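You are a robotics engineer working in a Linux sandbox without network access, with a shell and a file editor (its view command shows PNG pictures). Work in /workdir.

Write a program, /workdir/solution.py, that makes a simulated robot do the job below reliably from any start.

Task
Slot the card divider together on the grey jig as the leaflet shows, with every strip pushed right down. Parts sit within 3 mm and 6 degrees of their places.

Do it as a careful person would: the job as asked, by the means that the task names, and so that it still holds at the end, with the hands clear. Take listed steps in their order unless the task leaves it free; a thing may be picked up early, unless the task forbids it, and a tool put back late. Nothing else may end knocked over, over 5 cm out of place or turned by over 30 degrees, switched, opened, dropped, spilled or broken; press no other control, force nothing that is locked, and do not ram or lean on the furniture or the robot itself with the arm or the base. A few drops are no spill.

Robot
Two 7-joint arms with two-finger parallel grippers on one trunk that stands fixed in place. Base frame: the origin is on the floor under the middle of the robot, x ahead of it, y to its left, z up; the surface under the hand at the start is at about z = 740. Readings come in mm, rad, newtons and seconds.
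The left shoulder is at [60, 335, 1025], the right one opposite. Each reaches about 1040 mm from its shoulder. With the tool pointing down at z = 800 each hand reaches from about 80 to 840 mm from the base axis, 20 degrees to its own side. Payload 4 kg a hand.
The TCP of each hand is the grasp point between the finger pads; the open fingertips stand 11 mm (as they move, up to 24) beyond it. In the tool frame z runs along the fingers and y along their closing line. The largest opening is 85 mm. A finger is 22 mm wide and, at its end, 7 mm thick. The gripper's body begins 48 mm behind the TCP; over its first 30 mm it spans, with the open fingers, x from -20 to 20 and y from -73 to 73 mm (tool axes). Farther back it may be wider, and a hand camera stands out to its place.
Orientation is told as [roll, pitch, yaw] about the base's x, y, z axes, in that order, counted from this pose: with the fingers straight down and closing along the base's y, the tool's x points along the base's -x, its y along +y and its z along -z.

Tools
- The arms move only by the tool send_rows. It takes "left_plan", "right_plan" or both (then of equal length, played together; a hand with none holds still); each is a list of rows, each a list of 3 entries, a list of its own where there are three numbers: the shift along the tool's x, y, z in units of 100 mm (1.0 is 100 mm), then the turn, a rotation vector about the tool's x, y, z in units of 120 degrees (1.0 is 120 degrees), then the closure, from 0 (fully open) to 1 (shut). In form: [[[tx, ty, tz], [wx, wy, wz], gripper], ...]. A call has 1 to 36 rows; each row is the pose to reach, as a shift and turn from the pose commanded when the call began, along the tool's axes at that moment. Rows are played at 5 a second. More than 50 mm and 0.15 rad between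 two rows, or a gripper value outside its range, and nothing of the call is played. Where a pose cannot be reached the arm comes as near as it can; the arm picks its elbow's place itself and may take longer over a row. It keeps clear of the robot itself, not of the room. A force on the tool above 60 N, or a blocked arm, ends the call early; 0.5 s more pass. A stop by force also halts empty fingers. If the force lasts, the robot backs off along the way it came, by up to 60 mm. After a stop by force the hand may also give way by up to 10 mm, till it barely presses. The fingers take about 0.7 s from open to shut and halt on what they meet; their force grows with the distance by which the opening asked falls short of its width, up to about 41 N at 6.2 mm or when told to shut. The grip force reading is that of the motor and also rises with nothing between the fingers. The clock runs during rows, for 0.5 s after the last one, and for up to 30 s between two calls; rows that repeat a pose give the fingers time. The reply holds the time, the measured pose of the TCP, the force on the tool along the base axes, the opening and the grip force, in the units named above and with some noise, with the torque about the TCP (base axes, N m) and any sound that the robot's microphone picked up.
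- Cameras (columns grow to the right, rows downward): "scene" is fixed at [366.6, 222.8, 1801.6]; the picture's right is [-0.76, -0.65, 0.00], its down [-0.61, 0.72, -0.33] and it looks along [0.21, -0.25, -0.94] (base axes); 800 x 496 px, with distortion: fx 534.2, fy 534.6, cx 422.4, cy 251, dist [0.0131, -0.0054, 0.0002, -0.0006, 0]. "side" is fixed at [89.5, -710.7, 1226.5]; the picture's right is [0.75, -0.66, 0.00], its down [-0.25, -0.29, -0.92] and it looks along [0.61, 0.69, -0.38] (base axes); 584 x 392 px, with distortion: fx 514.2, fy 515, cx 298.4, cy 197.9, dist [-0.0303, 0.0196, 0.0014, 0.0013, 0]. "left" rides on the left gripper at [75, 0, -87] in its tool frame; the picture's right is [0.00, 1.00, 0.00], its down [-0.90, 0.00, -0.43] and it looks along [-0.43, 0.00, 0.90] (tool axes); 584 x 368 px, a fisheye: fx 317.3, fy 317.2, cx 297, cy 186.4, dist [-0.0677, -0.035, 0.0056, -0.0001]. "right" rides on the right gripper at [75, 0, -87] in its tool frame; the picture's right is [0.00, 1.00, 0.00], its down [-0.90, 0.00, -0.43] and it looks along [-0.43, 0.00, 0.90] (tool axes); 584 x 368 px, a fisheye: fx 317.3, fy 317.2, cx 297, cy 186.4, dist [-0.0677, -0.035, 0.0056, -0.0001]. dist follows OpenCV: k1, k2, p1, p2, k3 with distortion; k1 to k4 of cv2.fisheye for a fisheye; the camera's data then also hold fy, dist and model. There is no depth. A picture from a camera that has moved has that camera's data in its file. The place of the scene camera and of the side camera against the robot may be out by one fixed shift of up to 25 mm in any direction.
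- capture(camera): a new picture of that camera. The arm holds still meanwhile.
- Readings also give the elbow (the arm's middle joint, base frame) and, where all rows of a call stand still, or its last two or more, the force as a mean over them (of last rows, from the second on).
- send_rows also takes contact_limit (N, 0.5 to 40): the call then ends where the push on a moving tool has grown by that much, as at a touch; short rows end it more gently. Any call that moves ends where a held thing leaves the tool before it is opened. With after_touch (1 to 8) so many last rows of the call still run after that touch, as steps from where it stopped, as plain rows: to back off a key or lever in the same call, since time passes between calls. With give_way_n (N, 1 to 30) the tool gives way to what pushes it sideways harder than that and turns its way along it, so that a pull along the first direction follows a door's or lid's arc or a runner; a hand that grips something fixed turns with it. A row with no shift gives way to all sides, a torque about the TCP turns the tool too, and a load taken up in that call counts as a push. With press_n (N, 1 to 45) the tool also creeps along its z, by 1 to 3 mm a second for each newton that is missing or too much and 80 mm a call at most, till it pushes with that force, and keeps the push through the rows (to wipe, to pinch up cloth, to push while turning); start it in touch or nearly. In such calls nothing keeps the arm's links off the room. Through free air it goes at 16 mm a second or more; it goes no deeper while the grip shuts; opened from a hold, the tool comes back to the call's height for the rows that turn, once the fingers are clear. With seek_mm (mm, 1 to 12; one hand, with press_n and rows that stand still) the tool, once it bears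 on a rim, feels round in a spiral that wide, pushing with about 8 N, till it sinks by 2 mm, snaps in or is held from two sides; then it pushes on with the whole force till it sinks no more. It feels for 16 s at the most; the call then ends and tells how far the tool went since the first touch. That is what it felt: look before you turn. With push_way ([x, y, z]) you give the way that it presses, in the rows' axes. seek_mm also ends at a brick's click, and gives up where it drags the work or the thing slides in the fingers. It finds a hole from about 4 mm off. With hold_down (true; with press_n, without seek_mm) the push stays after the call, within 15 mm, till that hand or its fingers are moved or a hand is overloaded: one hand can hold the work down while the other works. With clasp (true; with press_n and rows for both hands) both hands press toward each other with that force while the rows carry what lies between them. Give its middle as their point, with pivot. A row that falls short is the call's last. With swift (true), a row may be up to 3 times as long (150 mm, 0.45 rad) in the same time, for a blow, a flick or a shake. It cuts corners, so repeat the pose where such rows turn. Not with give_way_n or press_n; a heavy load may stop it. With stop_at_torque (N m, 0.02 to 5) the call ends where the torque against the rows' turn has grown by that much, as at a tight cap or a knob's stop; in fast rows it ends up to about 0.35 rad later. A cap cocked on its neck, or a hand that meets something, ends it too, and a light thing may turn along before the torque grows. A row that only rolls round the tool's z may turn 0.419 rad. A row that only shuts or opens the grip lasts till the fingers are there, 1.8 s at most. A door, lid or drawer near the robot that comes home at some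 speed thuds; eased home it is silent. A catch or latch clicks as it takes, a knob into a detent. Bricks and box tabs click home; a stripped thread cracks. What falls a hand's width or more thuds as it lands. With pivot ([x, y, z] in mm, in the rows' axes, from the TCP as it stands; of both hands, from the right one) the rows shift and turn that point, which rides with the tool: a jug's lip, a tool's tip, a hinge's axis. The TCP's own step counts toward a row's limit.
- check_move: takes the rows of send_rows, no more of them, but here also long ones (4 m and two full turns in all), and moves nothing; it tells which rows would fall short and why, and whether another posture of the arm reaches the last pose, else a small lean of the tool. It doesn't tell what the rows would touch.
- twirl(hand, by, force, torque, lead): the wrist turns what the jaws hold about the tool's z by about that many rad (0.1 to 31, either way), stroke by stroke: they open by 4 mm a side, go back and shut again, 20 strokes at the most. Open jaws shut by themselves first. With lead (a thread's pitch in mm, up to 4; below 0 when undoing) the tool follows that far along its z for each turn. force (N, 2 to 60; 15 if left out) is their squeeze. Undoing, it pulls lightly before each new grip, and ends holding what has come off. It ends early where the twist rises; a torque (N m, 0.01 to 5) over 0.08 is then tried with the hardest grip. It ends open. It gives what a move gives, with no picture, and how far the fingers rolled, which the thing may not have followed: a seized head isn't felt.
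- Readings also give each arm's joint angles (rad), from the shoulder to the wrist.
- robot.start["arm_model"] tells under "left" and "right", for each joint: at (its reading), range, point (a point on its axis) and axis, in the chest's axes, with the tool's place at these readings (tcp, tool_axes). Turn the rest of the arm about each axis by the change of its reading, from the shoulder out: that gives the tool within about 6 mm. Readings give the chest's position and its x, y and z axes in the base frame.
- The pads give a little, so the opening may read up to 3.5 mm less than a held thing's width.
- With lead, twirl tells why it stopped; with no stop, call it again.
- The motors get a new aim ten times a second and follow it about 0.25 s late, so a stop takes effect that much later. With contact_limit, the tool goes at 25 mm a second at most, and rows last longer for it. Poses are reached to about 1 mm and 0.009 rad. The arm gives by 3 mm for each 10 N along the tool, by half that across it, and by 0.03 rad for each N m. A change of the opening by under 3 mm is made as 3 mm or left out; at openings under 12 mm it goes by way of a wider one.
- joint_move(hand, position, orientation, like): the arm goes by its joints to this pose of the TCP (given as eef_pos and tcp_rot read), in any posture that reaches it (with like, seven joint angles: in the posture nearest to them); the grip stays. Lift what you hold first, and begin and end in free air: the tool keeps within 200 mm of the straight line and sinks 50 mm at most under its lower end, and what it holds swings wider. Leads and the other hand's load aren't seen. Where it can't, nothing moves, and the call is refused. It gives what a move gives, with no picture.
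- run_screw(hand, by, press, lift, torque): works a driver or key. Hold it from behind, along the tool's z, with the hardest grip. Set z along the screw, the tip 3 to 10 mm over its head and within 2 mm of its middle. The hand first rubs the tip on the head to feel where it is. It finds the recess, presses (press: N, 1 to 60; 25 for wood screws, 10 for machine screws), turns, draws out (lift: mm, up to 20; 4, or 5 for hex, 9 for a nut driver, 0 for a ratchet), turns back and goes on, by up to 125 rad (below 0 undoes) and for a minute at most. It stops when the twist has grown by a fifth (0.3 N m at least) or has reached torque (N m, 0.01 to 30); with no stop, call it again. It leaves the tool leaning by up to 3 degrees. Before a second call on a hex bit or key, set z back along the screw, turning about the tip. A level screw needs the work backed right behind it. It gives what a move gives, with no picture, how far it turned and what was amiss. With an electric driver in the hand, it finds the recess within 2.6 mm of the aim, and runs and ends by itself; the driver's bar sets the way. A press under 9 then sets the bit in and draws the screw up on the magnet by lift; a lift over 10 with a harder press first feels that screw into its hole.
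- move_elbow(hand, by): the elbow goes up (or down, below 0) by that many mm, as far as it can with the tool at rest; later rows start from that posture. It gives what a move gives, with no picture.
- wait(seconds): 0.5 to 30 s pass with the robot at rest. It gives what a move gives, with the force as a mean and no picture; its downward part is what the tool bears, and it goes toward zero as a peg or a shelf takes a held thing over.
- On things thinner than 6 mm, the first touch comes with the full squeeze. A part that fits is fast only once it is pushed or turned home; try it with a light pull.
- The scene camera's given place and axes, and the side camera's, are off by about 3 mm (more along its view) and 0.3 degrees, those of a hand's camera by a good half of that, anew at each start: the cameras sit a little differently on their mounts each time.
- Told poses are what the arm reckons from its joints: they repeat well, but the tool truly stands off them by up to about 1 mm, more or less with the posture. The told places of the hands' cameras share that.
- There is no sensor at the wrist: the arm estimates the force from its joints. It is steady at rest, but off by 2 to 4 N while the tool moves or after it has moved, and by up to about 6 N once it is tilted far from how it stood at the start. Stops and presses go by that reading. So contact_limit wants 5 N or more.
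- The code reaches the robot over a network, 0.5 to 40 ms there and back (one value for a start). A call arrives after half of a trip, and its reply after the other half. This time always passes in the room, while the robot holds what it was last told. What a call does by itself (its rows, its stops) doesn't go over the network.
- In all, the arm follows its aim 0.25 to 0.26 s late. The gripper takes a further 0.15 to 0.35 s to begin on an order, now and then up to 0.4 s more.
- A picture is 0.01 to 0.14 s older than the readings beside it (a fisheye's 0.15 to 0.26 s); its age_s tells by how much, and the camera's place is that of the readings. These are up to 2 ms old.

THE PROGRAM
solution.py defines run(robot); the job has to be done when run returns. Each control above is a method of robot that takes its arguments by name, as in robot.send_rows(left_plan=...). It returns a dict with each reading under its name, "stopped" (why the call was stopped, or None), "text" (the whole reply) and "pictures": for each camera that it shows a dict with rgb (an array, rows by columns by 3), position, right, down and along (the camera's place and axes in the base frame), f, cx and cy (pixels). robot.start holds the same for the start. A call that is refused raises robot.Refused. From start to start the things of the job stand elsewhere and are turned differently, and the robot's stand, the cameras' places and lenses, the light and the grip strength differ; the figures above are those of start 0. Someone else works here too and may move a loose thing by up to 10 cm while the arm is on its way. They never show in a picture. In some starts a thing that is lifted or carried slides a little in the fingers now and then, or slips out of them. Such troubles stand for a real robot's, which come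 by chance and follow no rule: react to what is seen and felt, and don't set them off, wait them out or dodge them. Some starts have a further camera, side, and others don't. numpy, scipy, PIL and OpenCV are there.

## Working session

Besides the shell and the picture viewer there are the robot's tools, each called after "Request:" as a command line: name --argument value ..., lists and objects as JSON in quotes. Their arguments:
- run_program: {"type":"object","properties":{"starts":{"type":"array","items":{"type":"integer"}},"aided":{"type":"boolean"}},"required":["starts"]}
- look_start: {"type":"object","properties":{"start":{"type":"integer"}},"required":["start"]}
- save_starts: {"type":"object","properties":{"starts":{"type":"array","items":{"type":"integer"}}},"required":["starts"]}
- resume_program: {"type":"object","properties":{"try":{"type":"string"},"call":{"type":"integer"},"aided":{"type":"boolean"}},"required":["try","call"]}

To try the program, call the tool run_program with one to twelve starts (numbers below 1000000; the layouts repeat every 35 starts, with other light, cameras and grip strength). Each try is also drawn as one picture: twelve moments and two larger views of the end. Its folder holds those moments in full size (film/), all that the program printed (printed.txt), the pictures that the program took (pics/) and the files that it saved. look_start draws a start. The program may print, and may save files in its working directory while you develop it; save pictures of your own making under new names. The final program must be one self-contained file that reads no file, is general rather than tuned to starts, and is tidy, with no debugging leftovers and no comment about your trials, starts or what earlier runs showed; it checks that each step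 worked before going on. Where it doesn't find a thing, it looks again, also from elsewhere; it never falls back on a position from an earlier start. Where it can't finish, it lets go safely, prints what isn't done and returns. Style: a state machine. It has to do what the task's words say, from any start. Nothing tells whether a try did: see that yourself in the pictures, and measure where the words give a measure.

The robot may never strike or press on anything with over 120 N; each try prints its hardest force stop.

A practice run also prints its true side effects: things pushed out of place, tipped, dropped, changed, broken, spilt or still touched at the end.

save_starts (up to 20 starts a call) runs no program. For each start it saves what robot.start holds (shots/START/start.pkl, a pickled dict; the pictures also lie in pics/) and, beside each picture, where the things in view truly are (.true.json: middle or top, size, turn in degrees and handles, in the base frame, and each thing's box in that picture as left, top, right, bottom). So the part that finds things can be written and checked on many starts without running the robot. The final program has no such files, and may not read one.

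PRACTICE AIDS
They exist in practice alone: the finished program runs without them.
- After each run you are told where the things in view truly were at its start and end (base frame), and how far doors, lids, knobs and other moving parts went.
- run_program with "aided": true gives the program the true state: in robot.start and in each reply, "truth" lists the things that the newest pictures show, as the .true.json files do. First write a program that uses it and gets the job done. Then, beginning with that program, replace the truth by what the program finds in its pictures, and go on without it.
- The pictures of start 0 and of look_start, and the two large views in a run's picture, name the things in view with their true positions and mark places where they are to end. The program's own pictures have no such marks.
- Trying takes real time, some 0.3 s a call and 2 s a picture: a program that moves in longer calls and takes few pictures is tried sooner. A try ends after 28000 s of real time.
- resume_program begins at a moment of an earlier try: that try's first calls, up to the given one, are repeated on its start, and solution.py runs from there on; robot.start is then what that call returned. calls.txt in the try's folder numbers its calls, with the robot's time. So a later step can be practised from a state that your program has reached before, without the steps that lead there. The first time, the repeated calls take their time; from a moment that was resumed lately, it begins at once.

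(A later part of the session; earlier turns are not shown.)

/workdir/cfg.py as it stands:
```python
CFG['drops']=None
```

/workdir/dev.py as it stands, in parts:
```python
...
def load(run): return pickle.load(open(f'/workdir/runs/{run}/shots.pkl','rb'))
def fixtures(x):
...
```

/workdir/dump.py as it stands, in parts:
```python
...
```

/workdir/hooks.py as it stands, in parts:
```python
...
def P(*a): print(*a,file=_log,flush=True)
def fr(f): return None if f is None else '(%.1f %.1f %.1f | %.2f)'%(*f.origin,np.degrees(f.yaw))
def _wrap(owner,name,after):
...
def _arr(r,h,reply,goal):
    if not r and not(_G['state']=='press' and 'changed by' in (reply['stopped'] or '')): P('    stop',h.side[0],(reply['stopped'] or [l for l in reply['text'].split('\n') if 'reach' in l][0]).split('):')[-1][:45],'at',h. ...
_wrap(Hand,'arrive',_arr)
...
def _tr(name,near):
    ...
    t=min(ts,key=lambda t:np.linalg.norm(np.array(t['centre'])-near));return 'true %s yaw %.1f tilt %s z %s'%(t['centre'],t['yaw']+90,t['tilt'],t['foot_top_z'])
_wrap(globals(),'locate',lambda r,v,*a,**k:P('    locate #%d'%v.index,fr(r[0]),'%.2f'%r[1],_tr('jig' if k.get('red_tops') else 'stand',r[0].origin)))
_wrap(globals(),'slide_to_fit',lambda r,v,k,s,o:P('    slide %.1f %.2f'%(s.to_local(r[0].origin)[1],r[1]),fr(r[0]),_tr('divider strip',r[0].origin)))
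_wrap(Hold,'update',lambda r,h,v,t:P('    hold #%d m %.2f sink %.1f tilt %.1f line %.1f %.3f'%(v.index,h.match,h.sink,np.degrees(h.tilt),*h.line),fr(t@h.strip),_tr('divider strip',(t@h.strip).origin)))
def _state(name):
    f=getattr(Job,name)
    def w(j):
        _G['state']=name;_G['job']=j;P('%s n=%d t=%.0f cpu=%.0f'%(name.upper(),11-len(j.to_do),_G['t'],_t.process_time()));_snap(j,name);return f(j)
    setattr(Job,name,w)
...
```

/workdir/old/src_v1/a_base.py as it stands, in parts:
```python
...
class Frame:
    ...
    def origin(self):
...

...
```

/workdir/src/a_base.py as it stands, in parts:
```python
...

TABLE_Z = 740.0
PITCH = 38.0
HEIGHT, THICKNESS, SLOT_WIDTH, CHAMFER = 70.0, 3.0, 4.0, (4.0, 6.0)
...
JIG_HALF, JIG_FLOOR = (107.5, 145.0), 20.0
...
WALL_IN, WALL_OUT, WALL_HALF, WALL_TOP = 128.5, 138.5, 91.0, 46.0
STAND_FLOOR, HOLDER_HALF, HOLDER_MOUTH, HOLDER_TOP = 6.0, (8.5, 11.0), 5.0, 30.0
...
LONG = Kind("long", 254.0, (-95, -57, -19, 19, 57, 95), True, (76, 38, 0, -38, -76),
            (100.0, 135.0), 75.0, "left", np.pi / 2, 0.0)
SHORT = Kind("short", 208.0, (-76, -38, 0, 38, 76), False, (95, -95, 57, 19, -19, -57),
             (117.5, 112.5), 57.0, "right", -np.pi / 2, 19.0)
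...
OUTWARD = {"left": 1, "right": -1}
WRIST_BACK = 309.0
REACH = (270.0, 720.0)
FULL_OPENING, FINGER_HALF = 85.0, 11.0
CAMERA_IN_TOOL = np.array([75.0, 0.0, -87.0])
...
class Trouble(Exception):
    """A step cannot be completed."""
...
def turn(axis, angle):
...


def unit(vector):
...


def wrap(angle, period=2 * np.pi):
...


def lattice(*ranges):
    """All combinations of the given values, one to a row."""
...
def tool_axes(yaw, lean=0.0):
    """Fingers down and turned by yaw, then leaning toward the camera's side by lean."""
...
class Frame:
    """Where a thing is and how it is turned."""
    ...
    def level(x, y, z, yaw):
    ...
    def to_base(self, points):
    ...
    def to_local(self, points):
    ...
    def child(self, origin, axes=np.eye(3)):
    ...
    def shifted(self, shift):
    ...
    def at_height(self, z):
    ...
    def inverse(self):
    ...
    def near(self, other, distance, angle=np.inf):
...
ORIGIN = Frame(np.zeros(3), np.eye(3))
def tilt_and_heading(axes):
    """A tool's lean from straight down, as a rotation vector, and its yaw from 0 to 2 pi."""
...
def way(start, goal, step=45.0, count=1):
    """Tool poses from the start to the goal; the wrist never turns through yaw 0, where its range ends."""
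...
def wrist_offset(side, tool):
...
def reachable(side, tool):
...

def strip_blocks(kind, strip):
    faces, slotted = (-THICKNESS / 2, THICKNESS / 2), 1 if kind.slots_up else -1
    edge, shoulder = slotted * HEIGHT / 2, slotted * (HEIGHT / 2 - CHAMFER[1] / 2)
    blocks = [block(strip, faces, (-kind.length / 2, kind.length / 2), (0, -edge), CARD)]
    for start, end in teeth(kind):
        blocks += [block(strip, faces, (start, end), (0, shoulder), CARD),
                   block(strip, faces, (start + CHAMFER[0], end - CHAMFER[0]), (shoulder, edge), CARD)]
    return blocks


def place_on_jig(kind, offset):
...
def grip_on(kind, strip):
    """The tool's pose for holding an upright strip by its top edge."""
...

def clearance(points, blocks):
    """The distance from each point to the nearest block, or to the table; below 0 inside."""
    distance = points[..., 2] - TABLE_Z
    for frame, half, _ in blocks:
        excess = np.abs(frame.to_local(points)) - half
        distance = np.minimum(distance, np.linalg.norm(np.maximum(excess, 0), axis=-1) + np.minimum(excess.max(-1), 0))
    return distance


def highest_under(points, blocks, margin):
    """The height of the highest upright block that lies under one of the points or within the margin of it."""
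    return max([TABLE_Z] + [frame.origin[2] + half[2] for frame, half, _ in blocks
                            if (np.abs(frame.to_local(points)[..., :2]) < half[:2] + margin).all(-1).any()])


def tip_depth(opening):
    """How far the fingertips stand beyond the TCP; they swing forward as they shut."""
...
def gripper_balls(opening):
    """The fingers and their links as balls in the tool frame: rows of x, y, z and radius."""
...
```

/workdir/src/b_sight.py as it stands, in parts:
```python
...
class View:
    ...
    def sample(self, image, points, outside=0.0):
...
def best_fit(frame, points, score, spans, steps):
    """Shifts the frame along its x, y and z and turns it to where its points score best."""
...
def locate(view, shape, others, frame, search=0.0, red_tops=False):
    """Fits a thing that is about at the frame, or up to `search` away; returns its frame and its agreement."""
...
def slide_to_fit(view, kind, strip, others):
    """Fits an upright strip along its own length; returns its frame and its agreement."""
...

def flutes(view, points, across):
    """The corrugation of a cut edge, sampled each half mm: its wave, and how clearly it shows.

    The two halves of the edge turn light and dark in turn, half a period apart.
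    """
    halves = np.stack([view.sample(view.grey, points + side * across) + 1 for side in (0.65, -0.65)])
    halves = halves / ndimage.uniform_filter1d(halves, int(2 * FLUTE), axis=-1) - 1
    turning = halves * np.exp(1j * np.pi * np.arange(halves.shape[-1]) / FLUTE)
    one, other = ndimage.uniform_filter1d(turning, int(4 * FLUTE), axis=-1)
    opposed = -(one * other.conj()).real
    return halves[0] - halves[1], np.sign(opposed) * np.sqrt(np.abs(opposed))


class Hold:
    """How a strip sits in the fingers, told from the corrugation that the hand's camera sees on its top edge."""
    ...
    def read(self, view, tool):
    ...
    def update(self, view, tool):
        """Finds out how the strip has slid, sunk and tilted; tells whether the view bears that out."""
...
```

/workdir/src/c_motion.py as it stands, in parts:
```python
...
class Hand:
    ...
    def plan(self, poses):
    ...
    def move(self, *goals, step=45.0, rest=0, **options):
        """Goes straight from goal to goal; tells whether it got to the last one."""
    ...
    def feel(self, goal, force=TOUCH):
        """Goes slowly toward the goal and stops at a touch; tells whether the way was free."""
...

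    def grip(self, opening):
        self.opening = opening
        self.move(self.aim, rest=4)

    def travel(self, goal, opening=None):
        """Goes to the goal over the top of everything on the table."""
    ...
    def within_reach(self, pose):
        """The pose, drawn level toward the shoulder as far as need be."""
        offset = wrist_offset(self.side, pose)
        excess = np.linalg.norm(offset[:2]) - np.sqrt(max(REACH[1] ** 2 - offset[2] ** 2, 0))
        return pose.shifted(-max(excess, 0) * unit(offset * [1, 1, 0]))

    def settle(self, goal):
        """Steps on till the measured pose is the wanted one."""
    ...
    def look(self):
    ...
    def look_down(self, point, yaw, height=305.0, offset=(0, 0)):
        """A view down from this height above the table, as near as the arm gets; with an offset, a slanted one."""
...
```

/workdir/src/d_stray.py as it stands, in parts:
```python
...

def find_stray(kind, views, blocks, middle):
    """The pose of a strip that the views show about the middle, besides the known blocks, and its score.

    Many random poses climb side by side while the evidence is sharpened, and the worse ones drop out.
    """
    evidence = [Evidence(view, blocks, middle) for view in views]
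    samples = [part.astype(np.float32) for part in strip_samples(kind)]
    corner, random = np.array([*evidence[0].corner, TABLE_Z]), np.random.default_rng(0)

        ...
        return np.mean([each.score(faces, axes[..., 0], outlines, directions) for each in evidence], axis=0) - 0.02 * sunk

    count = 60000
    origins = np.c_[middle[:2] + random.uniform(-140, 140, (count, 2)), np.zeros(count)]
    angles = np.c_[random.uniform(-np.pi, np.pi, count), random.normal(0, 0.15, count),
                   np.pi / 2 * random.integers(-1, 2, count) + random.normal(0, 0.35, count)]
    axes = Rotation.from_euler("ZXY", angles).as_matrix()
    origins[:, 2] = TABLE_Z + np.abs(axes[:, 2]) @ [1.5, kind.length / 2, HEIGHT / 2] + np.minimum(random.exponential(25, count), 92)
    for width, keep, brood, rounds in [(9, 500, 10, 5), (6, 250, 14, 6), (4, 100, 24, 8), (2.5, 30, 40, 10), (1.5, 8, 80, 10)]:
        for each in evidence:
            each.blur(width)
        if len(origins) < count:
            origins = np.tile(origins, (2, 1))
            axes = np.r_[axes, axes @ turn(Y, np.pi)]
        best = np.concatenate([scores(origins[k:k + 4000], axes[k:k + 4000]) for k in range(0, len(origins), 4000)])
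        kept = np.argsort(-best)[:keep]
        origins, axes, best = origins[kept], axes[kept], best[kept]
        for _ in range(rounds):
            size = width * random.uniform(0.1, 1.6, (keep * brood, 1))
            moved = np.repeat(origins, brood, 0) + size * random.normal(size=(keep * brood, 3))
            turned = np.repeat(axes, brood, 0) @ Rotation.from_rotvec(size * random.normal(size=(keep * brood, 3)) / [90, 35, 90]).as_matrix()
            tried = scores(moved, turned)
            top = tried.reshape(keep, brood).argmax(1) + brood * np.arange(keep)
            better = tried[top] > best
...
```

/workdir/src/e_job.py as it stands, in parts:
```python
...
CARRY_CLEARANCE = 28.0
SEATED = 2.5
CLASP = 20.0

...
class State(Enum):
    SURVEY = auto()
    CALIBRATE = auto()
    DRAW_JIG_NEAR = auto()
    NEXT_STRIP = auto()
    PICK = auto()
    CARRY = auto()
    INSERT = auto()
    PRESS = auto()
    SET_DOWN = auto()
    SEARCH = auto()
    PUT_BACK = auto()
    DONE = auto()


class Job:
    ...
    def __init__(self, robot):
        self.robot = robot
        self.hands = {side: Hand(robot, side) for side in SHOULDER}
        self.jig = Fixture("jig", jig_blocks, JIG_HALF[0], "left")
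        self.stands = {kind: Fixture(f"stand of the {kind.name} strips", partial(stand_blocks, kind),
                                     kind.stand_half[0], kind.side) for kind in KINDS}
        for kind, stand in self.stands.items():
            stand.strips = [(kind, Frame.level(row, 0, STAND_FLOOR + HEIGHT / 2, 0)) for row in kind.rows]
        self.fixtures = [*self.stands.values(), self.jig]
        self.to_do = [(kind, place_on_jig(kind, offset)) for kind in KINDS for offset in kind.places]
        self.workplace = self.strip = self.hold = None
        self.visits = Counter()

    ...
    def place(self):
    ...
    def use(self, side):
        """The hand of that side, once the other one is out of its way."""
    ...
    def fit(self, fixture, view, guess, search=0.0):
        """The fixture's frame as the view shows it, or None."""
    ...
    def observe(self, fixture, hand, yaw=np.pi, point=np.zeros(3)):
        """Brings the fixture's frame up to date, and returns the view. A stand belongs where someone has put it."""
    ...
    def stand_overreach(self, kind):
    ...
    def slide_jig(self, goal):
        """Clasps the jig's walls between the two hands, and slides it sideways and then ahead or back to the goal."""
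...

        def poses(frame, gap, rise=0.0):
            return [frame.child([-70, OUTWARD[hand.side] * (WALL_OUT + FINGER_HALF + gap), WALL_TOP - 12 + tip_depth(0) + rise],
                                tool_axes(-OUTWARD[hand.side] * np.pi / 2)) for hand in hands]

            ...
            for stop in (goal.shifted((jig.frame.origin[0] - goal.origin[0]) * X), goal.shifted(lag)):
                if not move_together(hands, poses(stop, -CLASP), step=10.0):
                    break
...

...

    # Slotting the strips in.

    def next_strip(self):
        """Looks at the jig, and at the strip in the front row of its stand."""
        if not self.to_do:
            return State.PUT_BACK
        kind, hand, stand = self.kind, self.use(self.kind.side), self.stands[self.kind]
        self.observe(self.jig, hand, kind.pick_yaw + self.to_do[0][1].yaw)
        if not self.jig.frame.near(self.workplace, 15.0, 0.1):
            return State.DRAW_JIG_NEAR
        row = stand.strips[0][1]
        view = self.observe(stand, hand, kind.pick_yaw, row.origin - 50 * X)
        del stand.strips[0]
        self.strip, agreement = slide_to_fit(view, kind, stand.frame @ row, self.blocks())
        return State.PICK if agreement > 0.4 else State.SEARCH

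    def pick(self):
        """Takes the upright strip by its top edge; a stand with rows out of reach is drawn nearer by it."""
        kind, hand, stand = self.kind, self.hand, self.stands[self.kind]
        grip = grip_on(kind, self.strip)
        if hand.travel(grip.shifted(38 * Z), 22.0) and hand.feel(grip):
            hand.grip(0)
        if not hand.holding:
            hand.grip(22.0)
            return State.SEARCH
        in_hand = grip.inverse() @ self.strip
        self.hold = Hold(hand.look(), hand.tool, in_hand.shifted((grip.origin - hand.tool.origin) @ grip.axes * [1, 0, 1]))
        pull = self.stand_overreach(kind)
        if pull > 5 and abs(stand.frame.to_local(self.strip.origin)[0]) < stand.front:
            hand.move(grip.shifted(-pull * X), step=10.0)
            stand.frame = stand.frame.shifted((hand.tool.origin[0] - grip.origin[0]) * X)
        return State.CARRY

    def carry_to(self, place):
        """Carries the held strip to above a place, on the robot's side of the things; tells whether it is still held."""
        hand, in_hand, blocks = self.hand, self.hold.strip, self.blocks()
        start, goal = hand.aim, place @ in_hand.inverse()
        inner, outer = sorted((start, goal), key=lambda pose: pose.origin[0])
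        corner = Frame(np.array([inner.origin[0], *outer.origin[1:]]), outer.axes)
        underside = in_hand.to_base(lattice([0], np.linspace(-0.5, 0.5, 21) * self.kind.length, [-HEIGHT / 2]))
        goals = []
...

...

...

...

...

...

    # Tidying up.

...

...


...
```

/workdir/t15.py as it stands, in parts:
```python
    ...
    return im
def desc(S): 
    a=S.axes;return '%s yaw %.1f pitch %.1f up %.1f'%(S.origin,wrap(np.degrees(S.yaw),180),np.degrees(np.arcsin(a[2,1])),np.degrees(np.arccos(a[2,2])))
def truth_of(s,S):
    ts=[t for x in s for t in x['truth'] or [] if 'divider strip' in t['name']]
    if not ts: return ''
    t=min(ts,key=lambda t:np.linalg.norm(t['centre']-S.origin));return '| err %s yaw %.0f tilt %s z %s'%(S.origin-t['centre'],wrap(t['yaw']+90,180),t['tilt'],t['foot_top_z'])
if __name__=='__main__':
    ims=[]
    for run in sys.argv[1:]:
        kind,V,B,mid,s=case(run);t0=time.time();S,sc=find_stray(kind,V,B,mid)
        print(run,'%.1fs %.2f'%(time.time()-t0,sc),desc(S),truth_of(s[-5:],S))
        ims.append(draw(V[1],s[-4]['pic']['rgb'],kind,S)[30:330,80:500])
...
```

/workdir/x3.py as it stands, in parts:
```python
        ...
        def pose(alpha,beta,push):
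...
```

View /workdir/v/a.png

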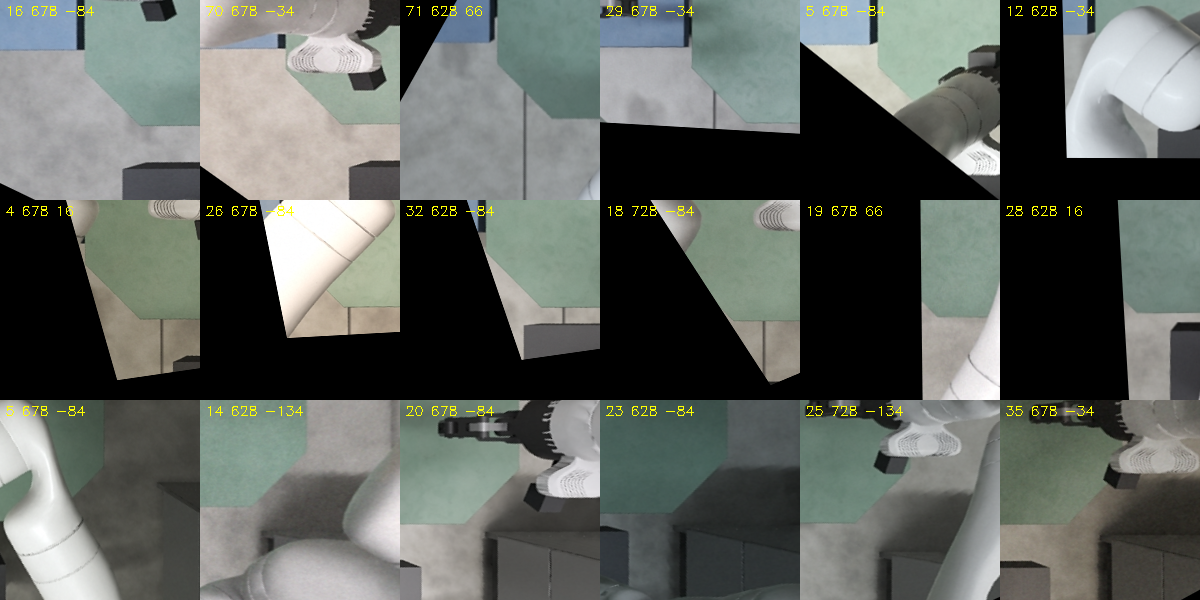

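```bash
cd /workdir
python - <<'E'
import re
def sub(f,a,b,n=1):
    s=open(f).read();assert a in s,(f,a);open(f,'w').write(s.replace(a,b,n))
A='src/a_base.py'
sub(A,'REACH = (270.0, 720.0)','REACH = (258.0, 720.0)')
sub(A,'TABLE_Z = 740.0\n','TABLE_Z, CORNER_CUT = 740.0, 155.0\n')
sub(A,'''def clearance(points, blocks):
    """The distance from each point to the nearest block, or to the table; below 0 inside."""
    distance = points[..., 2] - TABLE_Z
''','''def clearance(points, blocks, corner=None):
    """The distance from each point to the nearest block, or to the table as far as its corner; below 0 inside."""
    distance = points[..., 2] - TABLE_Z
    if corner:
        distance = np.maximum(distance, corner.to_local(points)[..., 0])
''')
sub(A,'''def highest_under(points, blocks, margin):
    """The height of the highest upright block that lies under one of the points or within the margin of it."""
    return max([TABLE_Z] + [frame.origin[2] + half[2] for frame, half, _ in blocks
                            if (np.abs(frame.to_local(points)[..., :2]) < half[:2] + margin).all(-1).any()])
''','''def heights_under(points, blocks, margin):
    """For each point, the top of the highest upright block that lies under it or within the margin of it."""
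    heights = np.full(points.shape[:-1], TABLE_Z)
    for frame, half, _ in blocks:
        under = (np.abs(frame.to_local(points)[..., :2]) < half[:2] + margin).all(-1)
        heights[under] = np.maximum(heights[under], frame.origin[2] + half[2])
    return heights
''')
sub(A,'''def strip_blocks(kind, strip):''','''def strip_outline(kind):
    """Points along both long edges of a strip, in its own frame."""
    return lattice([0], np.linspace(-0.5, 0.5, 21) * kind.length, (-HEIGHT / 2, HEIGHT / 2))


def strip_blocks(kind, strip):''')
open(A,'a').write('''

def hand_balls(opening):
    """Like gripper_balls, with the body and the camera behind the fingers."""
    return np.r_[gripper_balls(opening), [(0, 0, -100, 33), (0, 0, -135, 45), (0, 0, -190, 50), (*CAMERA_IN_TOOL, 30)]]
''')
C='src/c_motion.py'
sub(C,'''        """The pose, drawn level toward the shoulder as far as need be."""
        offset = wrist_offset(self.side, pose)
        excess = np.linalg.norm(offset[:2]) - np.sqrt(max(REACH[1] ** 2 - offset[2] ** 2, 0))
        return pose.shifted(-max(excess, 0) * unit(offset * [1, 1, 0]))
''','''        """The pose, shifted level toward the shoulder or away from it as far as need be."""
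        offset = wrist_offset(self.side, pose)
        radius = np.linalg.norm(offset[:2])
        limits = np.sqrt(np.maximum(np.square(REACH) - offset[2] ** 2, 0))
        return pose.shifted((np.clip(radius, *limits) - radius) * unit(offset * [1, 1, 0]))
''')
sub(C,'''    def grip(self, opening):''','''    def wiggle(self, depth):
        """Goes down by that much in a widening spiral, so that what it holds slips off a rim into the gap."""
        start, shares = self.aim, np.arange(1, 33) / 32
        offsets = [turn(Z, 9 * np.pi * share) @ X * 3.0 * share - depth * share * Z for share in shares]
        return self.move(*map(start.shifted, offsets), start.shifted(-depth * Z), contact_limit=14.0)

    def grip(self, opening):''')
B='src/b_sight.py'
sub(B,'''def flutes(view''','''def find_corner(view, guess):
    """The frame of the table's cut corner, with x pointing off the table, or None."""
    red, green, blue = np.moveaxis(np.log(view.rgb), -1, 0)
    greenness = np.where(view.free, np.clip(green - (red + blue) / 2, -0.05, 0.2), np.nan)
    offsets = lattice((-32, -14, -6, -2, 2, 6, 14, 32), np.arange(-70, 71, 10), [0])
    edges = [ORIGIN] + [Frame.level(0, side * CORNER_CUT / 2, 0, side * np.pi / 4).child(side * 70 * Y) for side in (-1, 1)]
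    inside = np.tile(offsets[:, 0] < 0, len(edges))

    def points(corner):
        return np.concatenate([(corner @ edge).to_base(offsets) for edge in edges])

    def contrast(moved):
        values = view.sample(greenness, moved, np.nan)
        pairs = values[..., inside] - np.flip(values[..., ~inside].reshape(*values.shape[:-1], len(edges), 4, -1), -2).reshape(*values.shape[:-1], -1)
        return np.nan_to_num(pairs).mean(-1)

    corner = best_fit(guess, points(guess), contrast, (144, 144, 0, 0.1), (12, 12, 1, 0.1))
    return corner if contrast(points(corner)) > 0.04 else None


def flutes(view''')
E
cat > src/d_take.py <<'E'


# ---------------------------------------------------------------- getting hold of a strip that has fallen

BITE = 19.0


@dataclass
class Pinch:
    """A way to take a strip by its faces: the tool's pose and opening, and how the strip then sits in the fingers."""
    tool: Frame
    opening: float
    strip: Frame


def pinch_on(strip, along, slant, skew, yaw):
    """A pinch on the top edge. The tool is slanted in the strip's plane, and skewed out of it."""
    edge = strip.child([0, along, HEIGHT / 2], turn(X, slant))
    opening = 17 + BITE * abs(np.tan(skew))
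    middle = edge.child(-BITE / 2 / np.cos(skew) * Z, turn(Y, skew) @ tool_axes(yaw))
    shut = edge.child((tip_depth(0) - BITE) * Z, tool_axes(yaw))
    return Pinch(middle.child((BITE / 2 - tip_depth(opening)) * Z), opening, shut.inverse() @ strip)


def plan_pinch(kind, strip, room, random):
    """The best pinch for which the arm has the reach and the hand has room, or None."""
    end = kind.length / 2 - FINGER_HALF - 2
    options = lattice(np.linspace(-end, end, 25), (-0.7, -0.35, 0, 0.35, 0.7), np.arange(-0.87, 0.9, 0.174), (-np.pi / 2, np.pi / 2))
    costs = np.abs(options) @ [0.02, 3, 7, 0] + random.uniform(0, 1, len(options))
    best, best_merit = None, -np.inf
    for option, cost in sorted(zip(options, costs), key=lambda pair: pair[1]):
        if 9 - cost < best_merit:
            break
        pinch = pinch_on(strip, *option)
        tilt, heading = tilt_and_heading(pinch.tool.axes)
        approach = [pinch.tool.child(-back * Z) for back in (0, 15, 35)]
        if np.linalg.norm(tilt) < 1.1 and abs(heading - np.pi) < 2.1 and all(reachable(kind.side, pose) for pose in approach):
            balls = hand_balls(pinch.opening)
            gap = (room(np.array([pose.to_base(balls[:, :3]) for pose in approach])) - balls[:, 3]).min()
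            merit = min(gap, 9) - cost - 2 * np.linalg.norm(tilt)
            if gap > 2 and merit > best_merit:
                best, best_merit = pinch, merit
    return best


def plan_drag(kind, strip, goal, blocks, random):
    """Where to press on a strip with the shut fingers, and by what shift to drag it toward the goal."""
    wanted = (goal - strip.origin) * [1, 1, 0]
    shifts = turn(Z, np.array([0, 0.35, -0.35, 0.7, -0.7, 1.05, -1.05, 1.5, -1.5])) @ wanted
    paths = np.linspace(0, 1, 2 + int(np.linalg.norm(wanted) / 8))[:, None, None] * shifts
    outline = strip.to_base(strip_outline(kind))
    snags = (heights_under(outline + paths[:, :, None], blocks, 3.0) > outline[:, 2] + 3).sum(-1)
    gains = np.linalg.norm(wanted) - np.linalg.norm(wanted - paths, axis=-1) + 0.3 * np.minimum(np.linalg.norm(paths, axis=-1), 60)
    balls, plans = hand_balls(0), []
    for spot, yaw in product(lattice([0], np.linspace(-0.4, 0.4, 7) * kind.length, (-24, 0, 24, 35)), (0, np.pi / 2)):
        axes = tool_axes(np.pi + wrap(strip.yaw + yaw, np.pi))
        tool = Frame(strip.to_base(spot) + tip_depth(0) * Z, axes)
        points = tool.to_base(balls[::3, :3])
        hindered = (heights_under(points + paths[:, :, None], blocks, 9.0) > points[:, 2] - balls[::3, 3] + 2).any(-1)
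        hindered |= snags > snags[0] + 1
        hindered |= ~np.apply_along_axis(lambda shift: reachable(kind.side, tool.shifted(shift)), -1, paths)
        merits = np.where(np.logical_or.accumulate(hindered), -np.inf, gains)
        best = np.unravel_index(merits.argmax(), merits.shape)
        plans.append((merits[best] * random.uniform(0.9, 1) - np.abs(spot) @ [0, 0.1, 0.5], tool, paths[best]))
    return max(plans, key=lambda plan: plan[0])[1:]
E
python - <<'E'
def sub(f,a,b,n=1):
    s=open(f).read();assert a in s,(f,a);open(f,'w').write(s.replace(a,b,n))
J='/workdir/src/e_job.py'
s=open(J).read()
a=s.index('    # Slotting the strips in.');b=s.index('    # Tidying up.')
new='''    # Slotting the strips in.

    def next_strip(self):
        """Looks at the jig, and then at the strip: the front one of its stand, unless one is already out."""
        if not self.to_do:
            return State.PUT_BACK
        kind, hand, stand = self.kind, self.use(self.kind.side), self.stands[self.kind]
        self.observe(self.jig, hand, kind.pick_yaw + self.to_do[0][1].yaw)
        if not self.jig.frame.near(self.workplace, 15.0, 0.1):
            return State.DRAW_JIG_NEAR
        if self.strip:
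            view = hand.look_down(self.strip.origin, self.strip.yaw + kind.pick_yaw, 260.0, (-90, 0))
            inverted = slide_to_fit(view, kind, self.strip.child(np.zeros(3), turn(Y, np.pi)), self.blocks())[1]
        else:
            row, inverted = stand.strips[0][1], 0.0
            view = self.observe(stand, hand, kind.pick_yaw, row.origin - 50 * X)
            del stand.strips[0]
            self.strip = stand.frame @ row
        self.strip, agreement = slide_to_fit(view, kind, self.strip, self.blocks())
        return State.PICK if agreement > max(inverted, 0.4) else State.SEARCH

    def pick(self):
        """Takes the upright strip by its top edge; a stand with rows out of reach is drawn nearer by it."""
        kind, hand, stand = self.kind, self.hand, self.stands[self.kind]
        grip = grip_on(kind, self.strip)
        if hand.travel(grip.shifted(38 * Z), 22.0) and hand.feel(grip):
            hand.grip(0)
        if not hand.holding:
            return State.SEARCH
        self.in_hand = (grip.inverse() @ self.strip).shifted((grip.origin - hand.tool.origin) @ grip.axes * [1, 0, 1])
        self.hold = Hold(hand.look(), hand.tool, self.in_hand)
        pull = self.stand_overreach(kind)
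        if pull > 5 and abs(stand.frame.to_local(self.strip.origin)[0]) < stand.front:
            hand.move(grip.shifted(-pull * X), step=10.0)
            stand.frame = stand.frame.shifted((hand.tool.origin[0] - grip.origin[0]) * X)
        return State.CARRY

    def carry_through(self, *poses):
        """Carries the held strip over the things, through the tool poses as seen from above; tells whether it is still held."""
        hand, blocks, goals = self.hand, self.blocks(), []
        outline = self.in_hand.to_base(strip_outline(self.kind))
        for leg in zip((hand.aim, *poses), poses):
            start, end = (pose.at_height(0) for pose in leg)
            points = np.array([pose.to_base(outline) for pose in (start, *way(start, end, 10.0))])
            height = heights_under(points, blocks, 12.0).max() + CARRY_CLEARANCE - points[..., 2].min()
            goals += [hand.within_reach(pose.at_height(height)) for pose in leg]
        hand.move(*goals, rest=1)
        self.strip = hand.tool @ self.in_hand
        return hand.holding

    def check_hold(self):
        """Looks at how the strip sits in the fingers; tells whether that is clear."""
        clear = self.hold.update(self.hand.look(), self.hand.tool)
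        self.in_hand = self.hold.strip if clear else self.hold.first
        self.strip = self.hand.tool @ self.in_hand
        return clear

    def carry(self):
        """Brings the strip to above its place, round the robot's side of the things."""
        goal = self.place @ self.in_hand.inverse()
        inner, outer = sorted((self.hand.aim, goal), key=lambda pose: pose.origin[0])
        if not self.carry_through(Frame(np.array([inner.origin[0], *outer.origin[1:]]), outer.axes), goal):
            return State.SEARCH
        return State.INSERT if self.check_hold() else State.SET_DOWN

    def insert(self):
        """Lowers the strip into its place. If it does not go down, it is tried again, and then with a new grip."""
        hand = self.hand
        seat = self.place @ self.in_hand.inverse()
        rim = WALL_TOP - JIG_FLOOR if self.kind is LONG else HEIGHT
        above = seat.shifted((rim + 4) * Z)
        hand.move(above, step=15.0, rest=1)
        hand.settle(above)
        down = hand.aim.shifted(-(rim + 12) * Z)
        if hand.holding and hand.wiggle(15.0):
            hand.feel(down)
        if not hand.holding:
            self.strip = self.place
            return State.SEARCH
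        if self.check_hold() and self.strip.origin[2] < self.place.origin[2] + SEATED:
            return State.PRESS
        return State.CARRY if self.visits[State.INSERT] % 2 else State.SET_DOWN

    def press(self):
        """Lets go and pushes the strip right down with the fingertips, which also tells its height."""
        hand, self.strip = self.hand, self.place
        top = grip_on(self.kind, self.place).shifted((tip_depth(0) + 1) * Z)
        if hand.holding:
            hand.grip(14.0)
            hand.move(hand.aim.shifted(max(top.origin[2] + 12 - hand.aim.origin[2], 36) * Z), step=20.0)
            hand.grip(0)
            hand.move(top.at_height(hand.aim.origin[2]))
        else:
            hand.travel(top.shifted(12 * Z), 0)
        touched = not hand.feel(top.shifted(-8 * Z))
        if not touched or abs(hand.tool.origin[2] - top.origin[2]) > SEATED + 1:
            return State.SEARCH
        self.jig.strips.append(self.to_do.pop(0))
        self.strip = None
        self.visits.clear()
        return State.NEXT_STRIP

    # Getting a strip back that has slipped.

    @property
    def yard(self):
        """An upright strip's frame on the free part of the table in front of the stand."""
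        stand = self.stands[self.kind]
        ahead, aside, _ = stand.frame.origin
        return Frame.level(ahead - stand.front - 150, aside + 30 * OUTWARD[stand.side], TABLE_Z + HEIGHT / 2, 0)

    def set_down(self):
        """Stands the held strip upright on the table, to take it anew."""
        hand = self.hand
        goal = min((self.yard.child(np.zeros(3), turn(Z, yaw)) @ self.in_hand.inverse() for yaw in (0, np.pi)),
                   key=lambda pose: abs(tilt_and_heading(pose.axes)[1] - tilt_and_heading(hand.aim.axes)[1]))
        if not self.carry_through(goal):
            return State.SEARCH
        hand.feel(goal.at_height(TABLE_Z + 45))
        hand.settle(goal.at_height(hand.tool.origin[2]))
        hand.grip(22.0)
        hand.move(hand.aim.shifted(45 * Z), step=10.0)
        self.strip = self.yard
        return State.NEXT_STRIP

    def search(self):
        """Finds the strip, from where it was last known, and chooses how to get hold of it."""
        kind, hand, stand = self.kind, self.hand, self.stands[self.kind]
        hand.grip(max(hand.opening, 22.0))
        self.observe(stand, hand)
        self.observe(self.jig, hand)
        rows = [stand.frame @ Frame.level(row, 0, STAND_FLOOR + HEIGHT / 2, 0) for row in kind.rows[:len(kind.rows) - len(stand.strips)]]
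        for around in (self.strip, self.yard, stand.frame, self.jig.frame):
            views = [hand.look_down(around.origin, np.pi, 330.0, offset) for offset in SLANTS]
            strip, score = find_stray(kind, views, self.blocks(), around.origin, [*rows, self.place])
            if score > 0.45:
                break
        else:
            raise Trouble(f"a {kind.name} strip has fallen and is not to be seen")
        self.strip = strip
        if same_place(strip, self.place, 4.0):
            return State.PRESS
        for row in rows:
            if same_place(strip, row, 18.0):
                self.strip = row
                return State.NEXT_STRIP
        if strip.to_base(strip_outline(kind))[:, 2].max() < TABLE_Z + 9:
            return State.SLIDE_OUT
        return State.TAKE

    def take(self):
        """Takes the strip by its faces, as it lies. If there is no room for that, it is dragged toward the open table."""
        kind, hand = self.kind, self.hand
        blocks = self.blocks()
        pinch = plan_pinch(kind, self.strip, partial(clearance, blocks=blocks, corner=self.corners.get(kind)), self.random)
        if not pinch:
            self.drag(self.yard.origin)
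            return State.SEARCH
        before = pinch.tool.child(-35 * Z)
        if hand.travel(before, pinch.opening):
            hand.feel(pinch.tool)
        if not hand.tool.near(pinch.tool, 8.0):
            hand.move(before)
            return State.SEARCH
        hand.grip(0)
        hand.move(hand.aim.shifted(50 * Z), step=8.0, rest=2)
        self.in_hand = pinch.strip
        return State.SET_DOWN if hand.holding else State.SEARCH

    def drag(self, goal):
        """Presses lightly on the strip and draws it toward the goal."""
        hand = self.hand
        tool, shift = plan_drag(self.kind, self.strip, goal, self.blocks(), self.random)
        if hand.travel(tool.shifted(25 * Z), 0) and not hand.feel(tool.shifted(-10 * Z)):
            pressed = hand.tool.shifted(-2.5 * Z)
            hand.move(pressed, pressed.shifted(shift), step=6.0)
            self.strip = self.strip.shifted((hand.tool.origin - pressed.origin) * [1, 1, 0])
        hand.move(hand.aim.shifted(30 * Z), step=15.0)

    def slide_out(self):
        """Works a strip that lies flat over the table's corner, with its top edge away from the robot's shoulder."""
        kind, hand = self.kind, self.hand
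        if kind not in self.corners:
            guess = Frame.level(*(self.stands[kind].home.origin[:2] + [-390, 240 * OUTWARD[kind.side]]), TABLE_Z,
                                OUTWARD[kind.side] * 0.75 * np.pi)
            self.corners[kind] = find_corner(hand.look_down(guess.origin, np.pi, 420.0), guess)
        corner = self.corners[kind]
        if not corner:
            raise Trouble("the table's corner is not to be seen")
        view = hand.look_down(self.strip.origin, np.pi)
        guesses = [laid_flat(self.strip.child(np.zeros(3), turn(Y, flip))) for flip in (0, np.pi)]
        strip, agreement = max((locate(view, partial(strip_blocks, kind), self.blocks(), guess, 48.0) for guess in guesses),
                               key=lambda fit: fit[1])
        if agreement < 0.4:
            return State.SEARCH
        self.strip = laid_flat(strip)
        facing = -OUTWARD[kind.side] * corner.axes[:, 1]
        goal = corner.to_base(-42 * X) + 22 * facing
        angle = np.arctan2(np.cross(strip.axes[:, 2], facing)[2], strip.axes[:, 2] @ facing)
        if abs(angle) > 0.2:
            if clearance(strip.origin + 200 * Z, []) and heights_under(strip.origin, self.blocks(), kind.length / 2 + 5) == TABLE_Z:
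                self.turn_flat(np.clip(angle, -1.2, 1.2))
            else:
                self.drag(self.yard.origin)
        elif np.linalg.norm((goal - strip.origin)[:2]) > 12:
            self.drag(goal)
        else:
            return State.TAKE
        return State.SLIDE_OUT

    def turn_flat(self, angle):
        """Turns a strip on the table between the fingertips, which stay wider apart than it is."""
        hand, opening = self.hand, HEIGHT + 8
        play = np.sign(angle) * 0.3
        first = np.pi + wrap(self.strip.yaw + np.pi / 2 + (angle + play) / 2, np.pi) - (angle + play) / 2
        around = Frame(self.strip.at_height(TABLE_Z + tip_depth(opening)).origin, tool_axes(first))
        if hand.travel(around.shifted(15 * Z), opening) and not hand.feel(around.shifted(-8 * Z)):
            down = around.at_height(hand.tool.origin[2] - 0.5)
            hand.move(*(Frame(down.origin, tool_axes(first + share)) for share in (0, angle + play, angle)))
            self.strip = Frame(self.strip.origin, turn(Z, angle) @ self.strip.axes)
        hand.grip(FULL_OPENING)

'''
s=s[:a]+new+s[b:]
open(J,'w').write(s)
sub(J,'CLASP = 20.0','CLASP = 28.0\nSLANTS = [(0, 0), (-110, -100), (-110, 100), (110, 100), (110, -100)]')
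sub(J,'frame.child([-70, OUT','frame.child([-50, OUT')
sub(J,'WALL_TOP - 12 + tip','WALL_TOP - 14 + tip')
sub(J,'poses(stop, -CLASP), step=10.0','poses(stop, -CLASP), step=5.0')
sub(J,'    SEARCH = auto()\n','    SEARCH = auto()\n    TAKE = auto()\n    SLIDE_OUT = auto()\n')
sub(J,'self.workplace = self.strip = self.hold = None','self.workplace = self.strip = self.in_hand = self.hold = None\n        self.corners, self.random = {}, np.random.default_rng(0)')
sub(J,'> 12:\n                raise','> 25:\n                raise')
sub(J,"clearance(strip.origin + 200 * Z, []) and heights_under(strip.origin, self.blocks(), kind.length / 2 + 5) == TABLE_Z","heights_under(strip.origin[None], self.blocks(), kind.length / 2 + 5) == TABLE_Z")
sub('/workdir/src/a_base.py','''def clearance(points''','''def same_place(strip, place, slack):
    """Whether a strip stands upright in a place, either way round, and within the slack along it."""
    across, along, up = np.abs(place.to_local(strip.origin))
    axes = place.axes.T @ strip.axes
    return across < 4 and along < slack and up < 5 and abs(axes[1, 1]) > np.cos(0.04) and axes[2, 2] > np.cos(0.2)


def laid_flat(strip):
    """The nearest pose in which a strip lies flat on the table."""
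    normal, along = np.sign(strip.axes[2, 0]) * Z, unit(strip.axes[:, 1] * [1, 1, 0])
    return Frame(strip.origin, np.c_[normal, along, np.cross(normal, along)]).at_height(TABLE_Z + THICKNESS / 2)


def clearance(points''')
D='/workdir/src/d_stray.py'
sub(D,'def find_stray(kind, views, blocks, middle):','def find_stray(kind, views, blocks, middle, likely):')
sub(D,'''    for width, keep, brood, rounds in [''','''    for width, keep, brood, rounds in [''')
sub(D,'''            axes = np.r_[axes, axes @ turn(Y, np.pi)]
''','''            axes = np.r_[axes, axes @ turn(Y, np.pi)]
        origins, axes = np.r_[origins, [pose.origin for pose in likely]], np.r_[axes, [pose.axes for pose in likely]]
''')
H='/workdir/hooks.py'
sub(H,'def _state(name):','''def desc(S):
    a=S.axes;return '%s yaw %.1f pitch %.1f up %.1f'%(S.origin.round(1),np.degrees(S.yaw),np.degrees(np.arcsin(a[2,1])),np.degrees(np.arccos(a[2,2])))
def _trs(near,n):
    ts=[t for x in _shots[-n:] for t in x['truth'] or [] if 'divider strip' in t['name']]
    if not ts: return ''
    t=min(ts,key=lambda t:np.linalg.norm(np.array(t['centre'])-near));return '| true %s yaw %.0f tilt %s z %s'%(t['centre'],t['yaw']+90,t['tilt'],t['foot_top_z'])
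_wrap(globals(),'find_stray',lambda r,k,v,*a:P('    stray #%d-%d %.2f'%(v[0].index,v[-1].index,r[1]),desc(r[0]),_trs(r[0].origin,len(v))))
_wrap(globals(),'plan_pinch',lambda r,k,s,*a:P('    pinch',r and (s.to_local(r.tool.origin).round(0),'op %.0f'%r.opening,'tilt',np.degrees(tilt_and_heading(r.tool.axes)[0]).round(0),'head %.0f'%np.degrees(tilt_and_heading(r.tool.axes)[1]))))
_wrap(globals(),'plan_drag',lambda r,k,s,*a:P('    drag',s.to_local(r[0].origin-24*Z).round(0),r[1].round(0)))
_wrap(globals(),'find_corner',lambda r,v,g:P('    corner #%d'%v.index,fr(r),'guess',fr(g)))
def _state(name):''')
sub(H,"_tr('jig' if k.get('red_tops') else 'stand',r[0].origin)","_tr('jig' if k.get('red_tops') else 'stand' if 'red_tops' in k else 'divider strip',r[0].origin)")
sub(H,"if not r and not(_G['state']=='press' and 'changed by' in (reply['stopped'] or '')):","if not r and not(_G['state'] in('press','insert') and 'changed by' in (reply['stopped'] or '')):")
E
sed -i 's/S,sc=find_stray(kind,V,B,mid)/S,sc=find_stray(kind,V,B,mid,likely(s[-1],kind))/' t15.py
cat >> dev.py <<'E'
def likely(x,kind):
    fs=fixtures(x);st=fs[0 if kind is LONG else 1];n=x['n'];off=(LONG.places+SHORT.places)[n]
    return [st.frame@Frame.level(row,0,41,0) for row in kind.rows[:len(kind.rows)-len(st.strips)]]+[fs[2].frame@place_on_jig(kind,off)]
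E
python t15.py 017_start201 017_start202 017_start205; echo "CFG['drops']=lambda g:{0:[g.uniform(.35,.6)],5:[g.uniform(.3,.5)]}" > cfg.py; ./mk.sh hooks.py cfg.py
```

```text
017_start201 6.4s 0.52 [ 548.78 -375.84  780.2 ] yaw 0.1 pitch -0.6 up 162.7 | err [-10.22  -0.84  -0.8 ] yaw 0 tilt 0 z [746.0, 816.0]
017_start202 7.0s 0.62 [ 545.25 -239.59  799.6 ] yaw -13.6 pitch 17.1 up 17.1 | err [-1.75  1.41 -2.4 ] yaw -14 tilt 16 z [739.0, 865.0]
017_start205 6.2s 1.29 [ 531.2  -120.54  766.95] yaw -72.8 pitch 4.4 up 61.0 | err [ 0.2  -0.54 -0.05] yaw -73 tilt 59 z [740.0, 795.0]
1352 solution.py
```

```bash
cd /workdir; cat > t17.py <<'E'
from dev import *
for run in sorted(glob.glob('runs/017_*')):
    s=load(run[5:]);x=s[-1];kind=LONG if x['side']=='left' else SHORT;B=[b for f in fixtures(x) for b in f.blocks()];L=likely(x,kind)
    print(run,[round(slide_to_fit(view(s[-7]),kind,r,B)[1],2) for r in L[:-1]],'place',round(slide_to_fit(view(s[-6]),kind,L[-1],B)[1],2),[round(slide_to_fit(view(y),kind,L[-2],B)[1],2) for y in s[-5:]])
E
python t17.py; grep -h "slide " runs/021_*/log.txt | awk '{printf "%s ",$3}'
```

```text
runs/017_start201 [np.float64(0.41)] place 0.0 [np.float64(0.73), np.float64(0.68), np.float64(0.69), np.float64(0.56), np.float64(0.51)]
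runs/017_start202 [np.float64(-0.03), np.float64(0.0), np.float64(0.04), np.float64(0.04)] place 0.01 [np.float64(0.17), np.float64(0.02), np.float64(-0.03), np.float64(0.11), np.float64(0.06)]
runs/017_start203 [np.float64(0.7)] place 0.15 [np.float64(0.28), np.float64(-0.08), np.float64(-0.02), np.float64(-0.2), np.float64(0.01)]
runs/017_start204 [np.float64(0.64), np.float64(0.15)] place 0.33 [np.float64(0.19), np.float64(0.01), np.float64(-0.03), np.float64(0.11), np.float64(0.09)]
runs/017_start205 [np.float64(-0.21), np.float64(0.0)] place 0.0 [np.float64(-0.01), np.float64(-0.06), np.float64(0.0), np.float64(-0.03), np.float64(-0.03)]
runs/017_start206 [np.float64(0.55), np.float64(0.03), np.float64(0.07)] place -0.05 [np.float64(0.1), np.float64(0.03), np.float64(0.3), np.float64(0.03), np.float64(0.01)]
runs/017_start207 [np.float64(0.51), np.float64(0.13)] place -0.02 [np.float64(0.03), np.float64(-0.06), np.float64(0.12), np.float64(0.27), np.float64(-0.01)]
runs/017_start208 [np.float64(0.77), np.float64(0.1), np.float64(0.16), np.float64(-0.06)] place 0.12 [np.float64(-0.01), np.float64(0.06), np.float64(0.07), np.float64(0.43), np.float64(0.0)]
0.74 0.72 0.71 0.72 0.69 0.74 0.69 0.69 0.71 0.68 0.64 0.75 0.68 0.69 0.69 0.69 0.71 0.70 0.72 0.70 0.72 0.70 0.71 0.68 0.70 0.71 
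```

Request:
run_program --starts '[208,211]' --aided true

```text
start 208: the program ran to its end; ended at 699 s after 286 calls; force stops 0; side effects: none; picture: runs/023_start208/film.png
truly, at the start (base frame, mm): divider jig middle [628.0, 16.0, 763.0], turned -90.0 degrees; long divider strip middle [557.0, 360.0, 781.0], turned -96.0 degrees; long divider strip middle [595.0, 356.0, 781.0], turned -96.0 degrees; long divider strip middle [633.0, 352.0, 781.0], turned -96.0 degrees; long divider strip middle [671.0, 348.0, 781.0], turned -96.0 degrees; long divider strip middle [708.0, 344.0, 781.0], turned -96.0 degrees; short divider strip middle [533.0, -275.0, 781.0], turned -90.0 degrees; short divider strip middle [571.0, -275.0, 781.0], turned -90.0 degrees; short divider strip middle [609.0, -275.0, 781.0], turned -90.0 degrees; short divider strip middle [647.0, -275.0, 781.0], turned -90.0 degrees; short divider strip middle [685.0, -275.0, 781.0], turned -90.0 degrees; short divider strip middle [723.0, -275.0, 781.0], turned -90.0 degrees; short strip stand middle [628.0, -275.0, 755.0], turned -90.0 degrees; long strip stand middle [633.0, 352.0, 755.0], turned -96.0 degrees
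truly, at the end (base frame, mm): divider jig middle [503.0, 16.0, 763.0], turned -90.0 degrees; long divider strip middle [382.0, 381.0, 775.0], turned -90.0 degrees; long divider strip middle [595.0, 356.0, 781.0], turned -96.0 degrees; long divider strip middle [633.0, 352.0, 781.0], turned -96.0 degrees; long divider strip middle [670.0, 348.0, 781.0], turned -96.0 degrees; long divider strip middle [708.0, 344.0, 781.0], turned -96.0 degrees; short divider strip middle [533.0, -275.0, 781.0], turned -90.0 degrees; short divider strip middle [571.0, -275.0, 781.0], turned -90.0 degrees; short divider strip middle [609.0, -275.0, 781.0], turned -90.0 degrees; short divider strip middle [647.0, -275.0, 781.0], turned -90.0 degrees; short divider strip middle [685.0, -275.0, 781.0], turned -90.0 degrees; short divider strip middle [723.0, -275.0, 781.0], turned -90.0 degrees; long strip stand middle [633.0, 352.0, 755.0], turned -96.0 degrees
Stopped, with 11 strips not in place: the step NEXT_STRIP keeps failing

start 211: the program ran to its end; ended at 764 s after 324 calls; force stops 0; side effects: none; picture: runs/023_start211/film.png
truly, at the start (base frame, mm): divider jig middle [628.0, 66.0, 763.0], turned -90.0 degrees; long divider strip middle [558.0, 372.0, 781.0], turned -93.0 degrees; long divider strip middle [595.0, 370.0, 781.0], turned -93.0 degrees; long divider strip middle [633.0, 368.0, 781.0], turned -93.0 degrees; long divider strip middle [671.0, 366.0, 781.0], turned -93.0 degrees; long divider strip middle [709.0, 364.0, 781.0], turned -93.0 degrees; short divider strip middle [533.0, -225.0, 781.0], turned -90.0 degrees; short divider strip middle [571.0, -225.0, 781.0], turned -90.0 degrees; short divider strip middle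 [609.0, -225.0, 781.0], turned -90.0 degrees; short divider strip middle [647.0, -225.0, 781.0], turned -90.0 degrees; short divider strip middle [685.0, -225.0, 781.0], turned -90.0 degrees; short divider strip middle [723.0, -225.0, 781.0], turned -90.0 degrees; short strip stand middle [628.0, -225.0, 755.0], turned -90.0 degrees; long strip stand middle [633.0, 368.0, 755.0], turned -93.0 degrees
truly, at the end (base frame, mm): divider jig middle [501.0, 66.0, 763.0], turned -90.0 degrees; long divider strip middle [422.0, 399.0, 741.0], turned -90.0 degrees; long divider strip middle [595.0, 370.0, 781.0], turned -93.0 degrees; long divider strip middle [633.0, 368.0, 781.0], turned -93.0 degrees; long divider strip middle [671.0, 366.0, 781.0], turned -93.0 degrees; long divider strip middle [709.0, 364.0, 781.0], turned -93.0 degrees; short divider strip middle [533.0, -225.0, 781.0], turned -90.0 degrees; short divider strip middle [571.0, -225.0, 781.0], turned -90.0 degrees; short divider strip middle [609.0, -225.0, 781.0], turned -90.0 degrees; short divider strip middle [647.0, -225.0, 781.0], turned -90.0 degrees; short divider strip middle [685.0, -225.0, 781.0], turned -90.0 degrees; short divider strip middle [723.0, -225.0, 781.0], turned -90.0 degrees; long strip stand middle [633.0, 368.0, 755.0], turned -93.0 degrees; short strip stand middle [628.0, -225.0, 755.0], turned -90.0 degrees
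Stopped, with 11 strips not in place: the step NEXT_STRIP keeps failing
```

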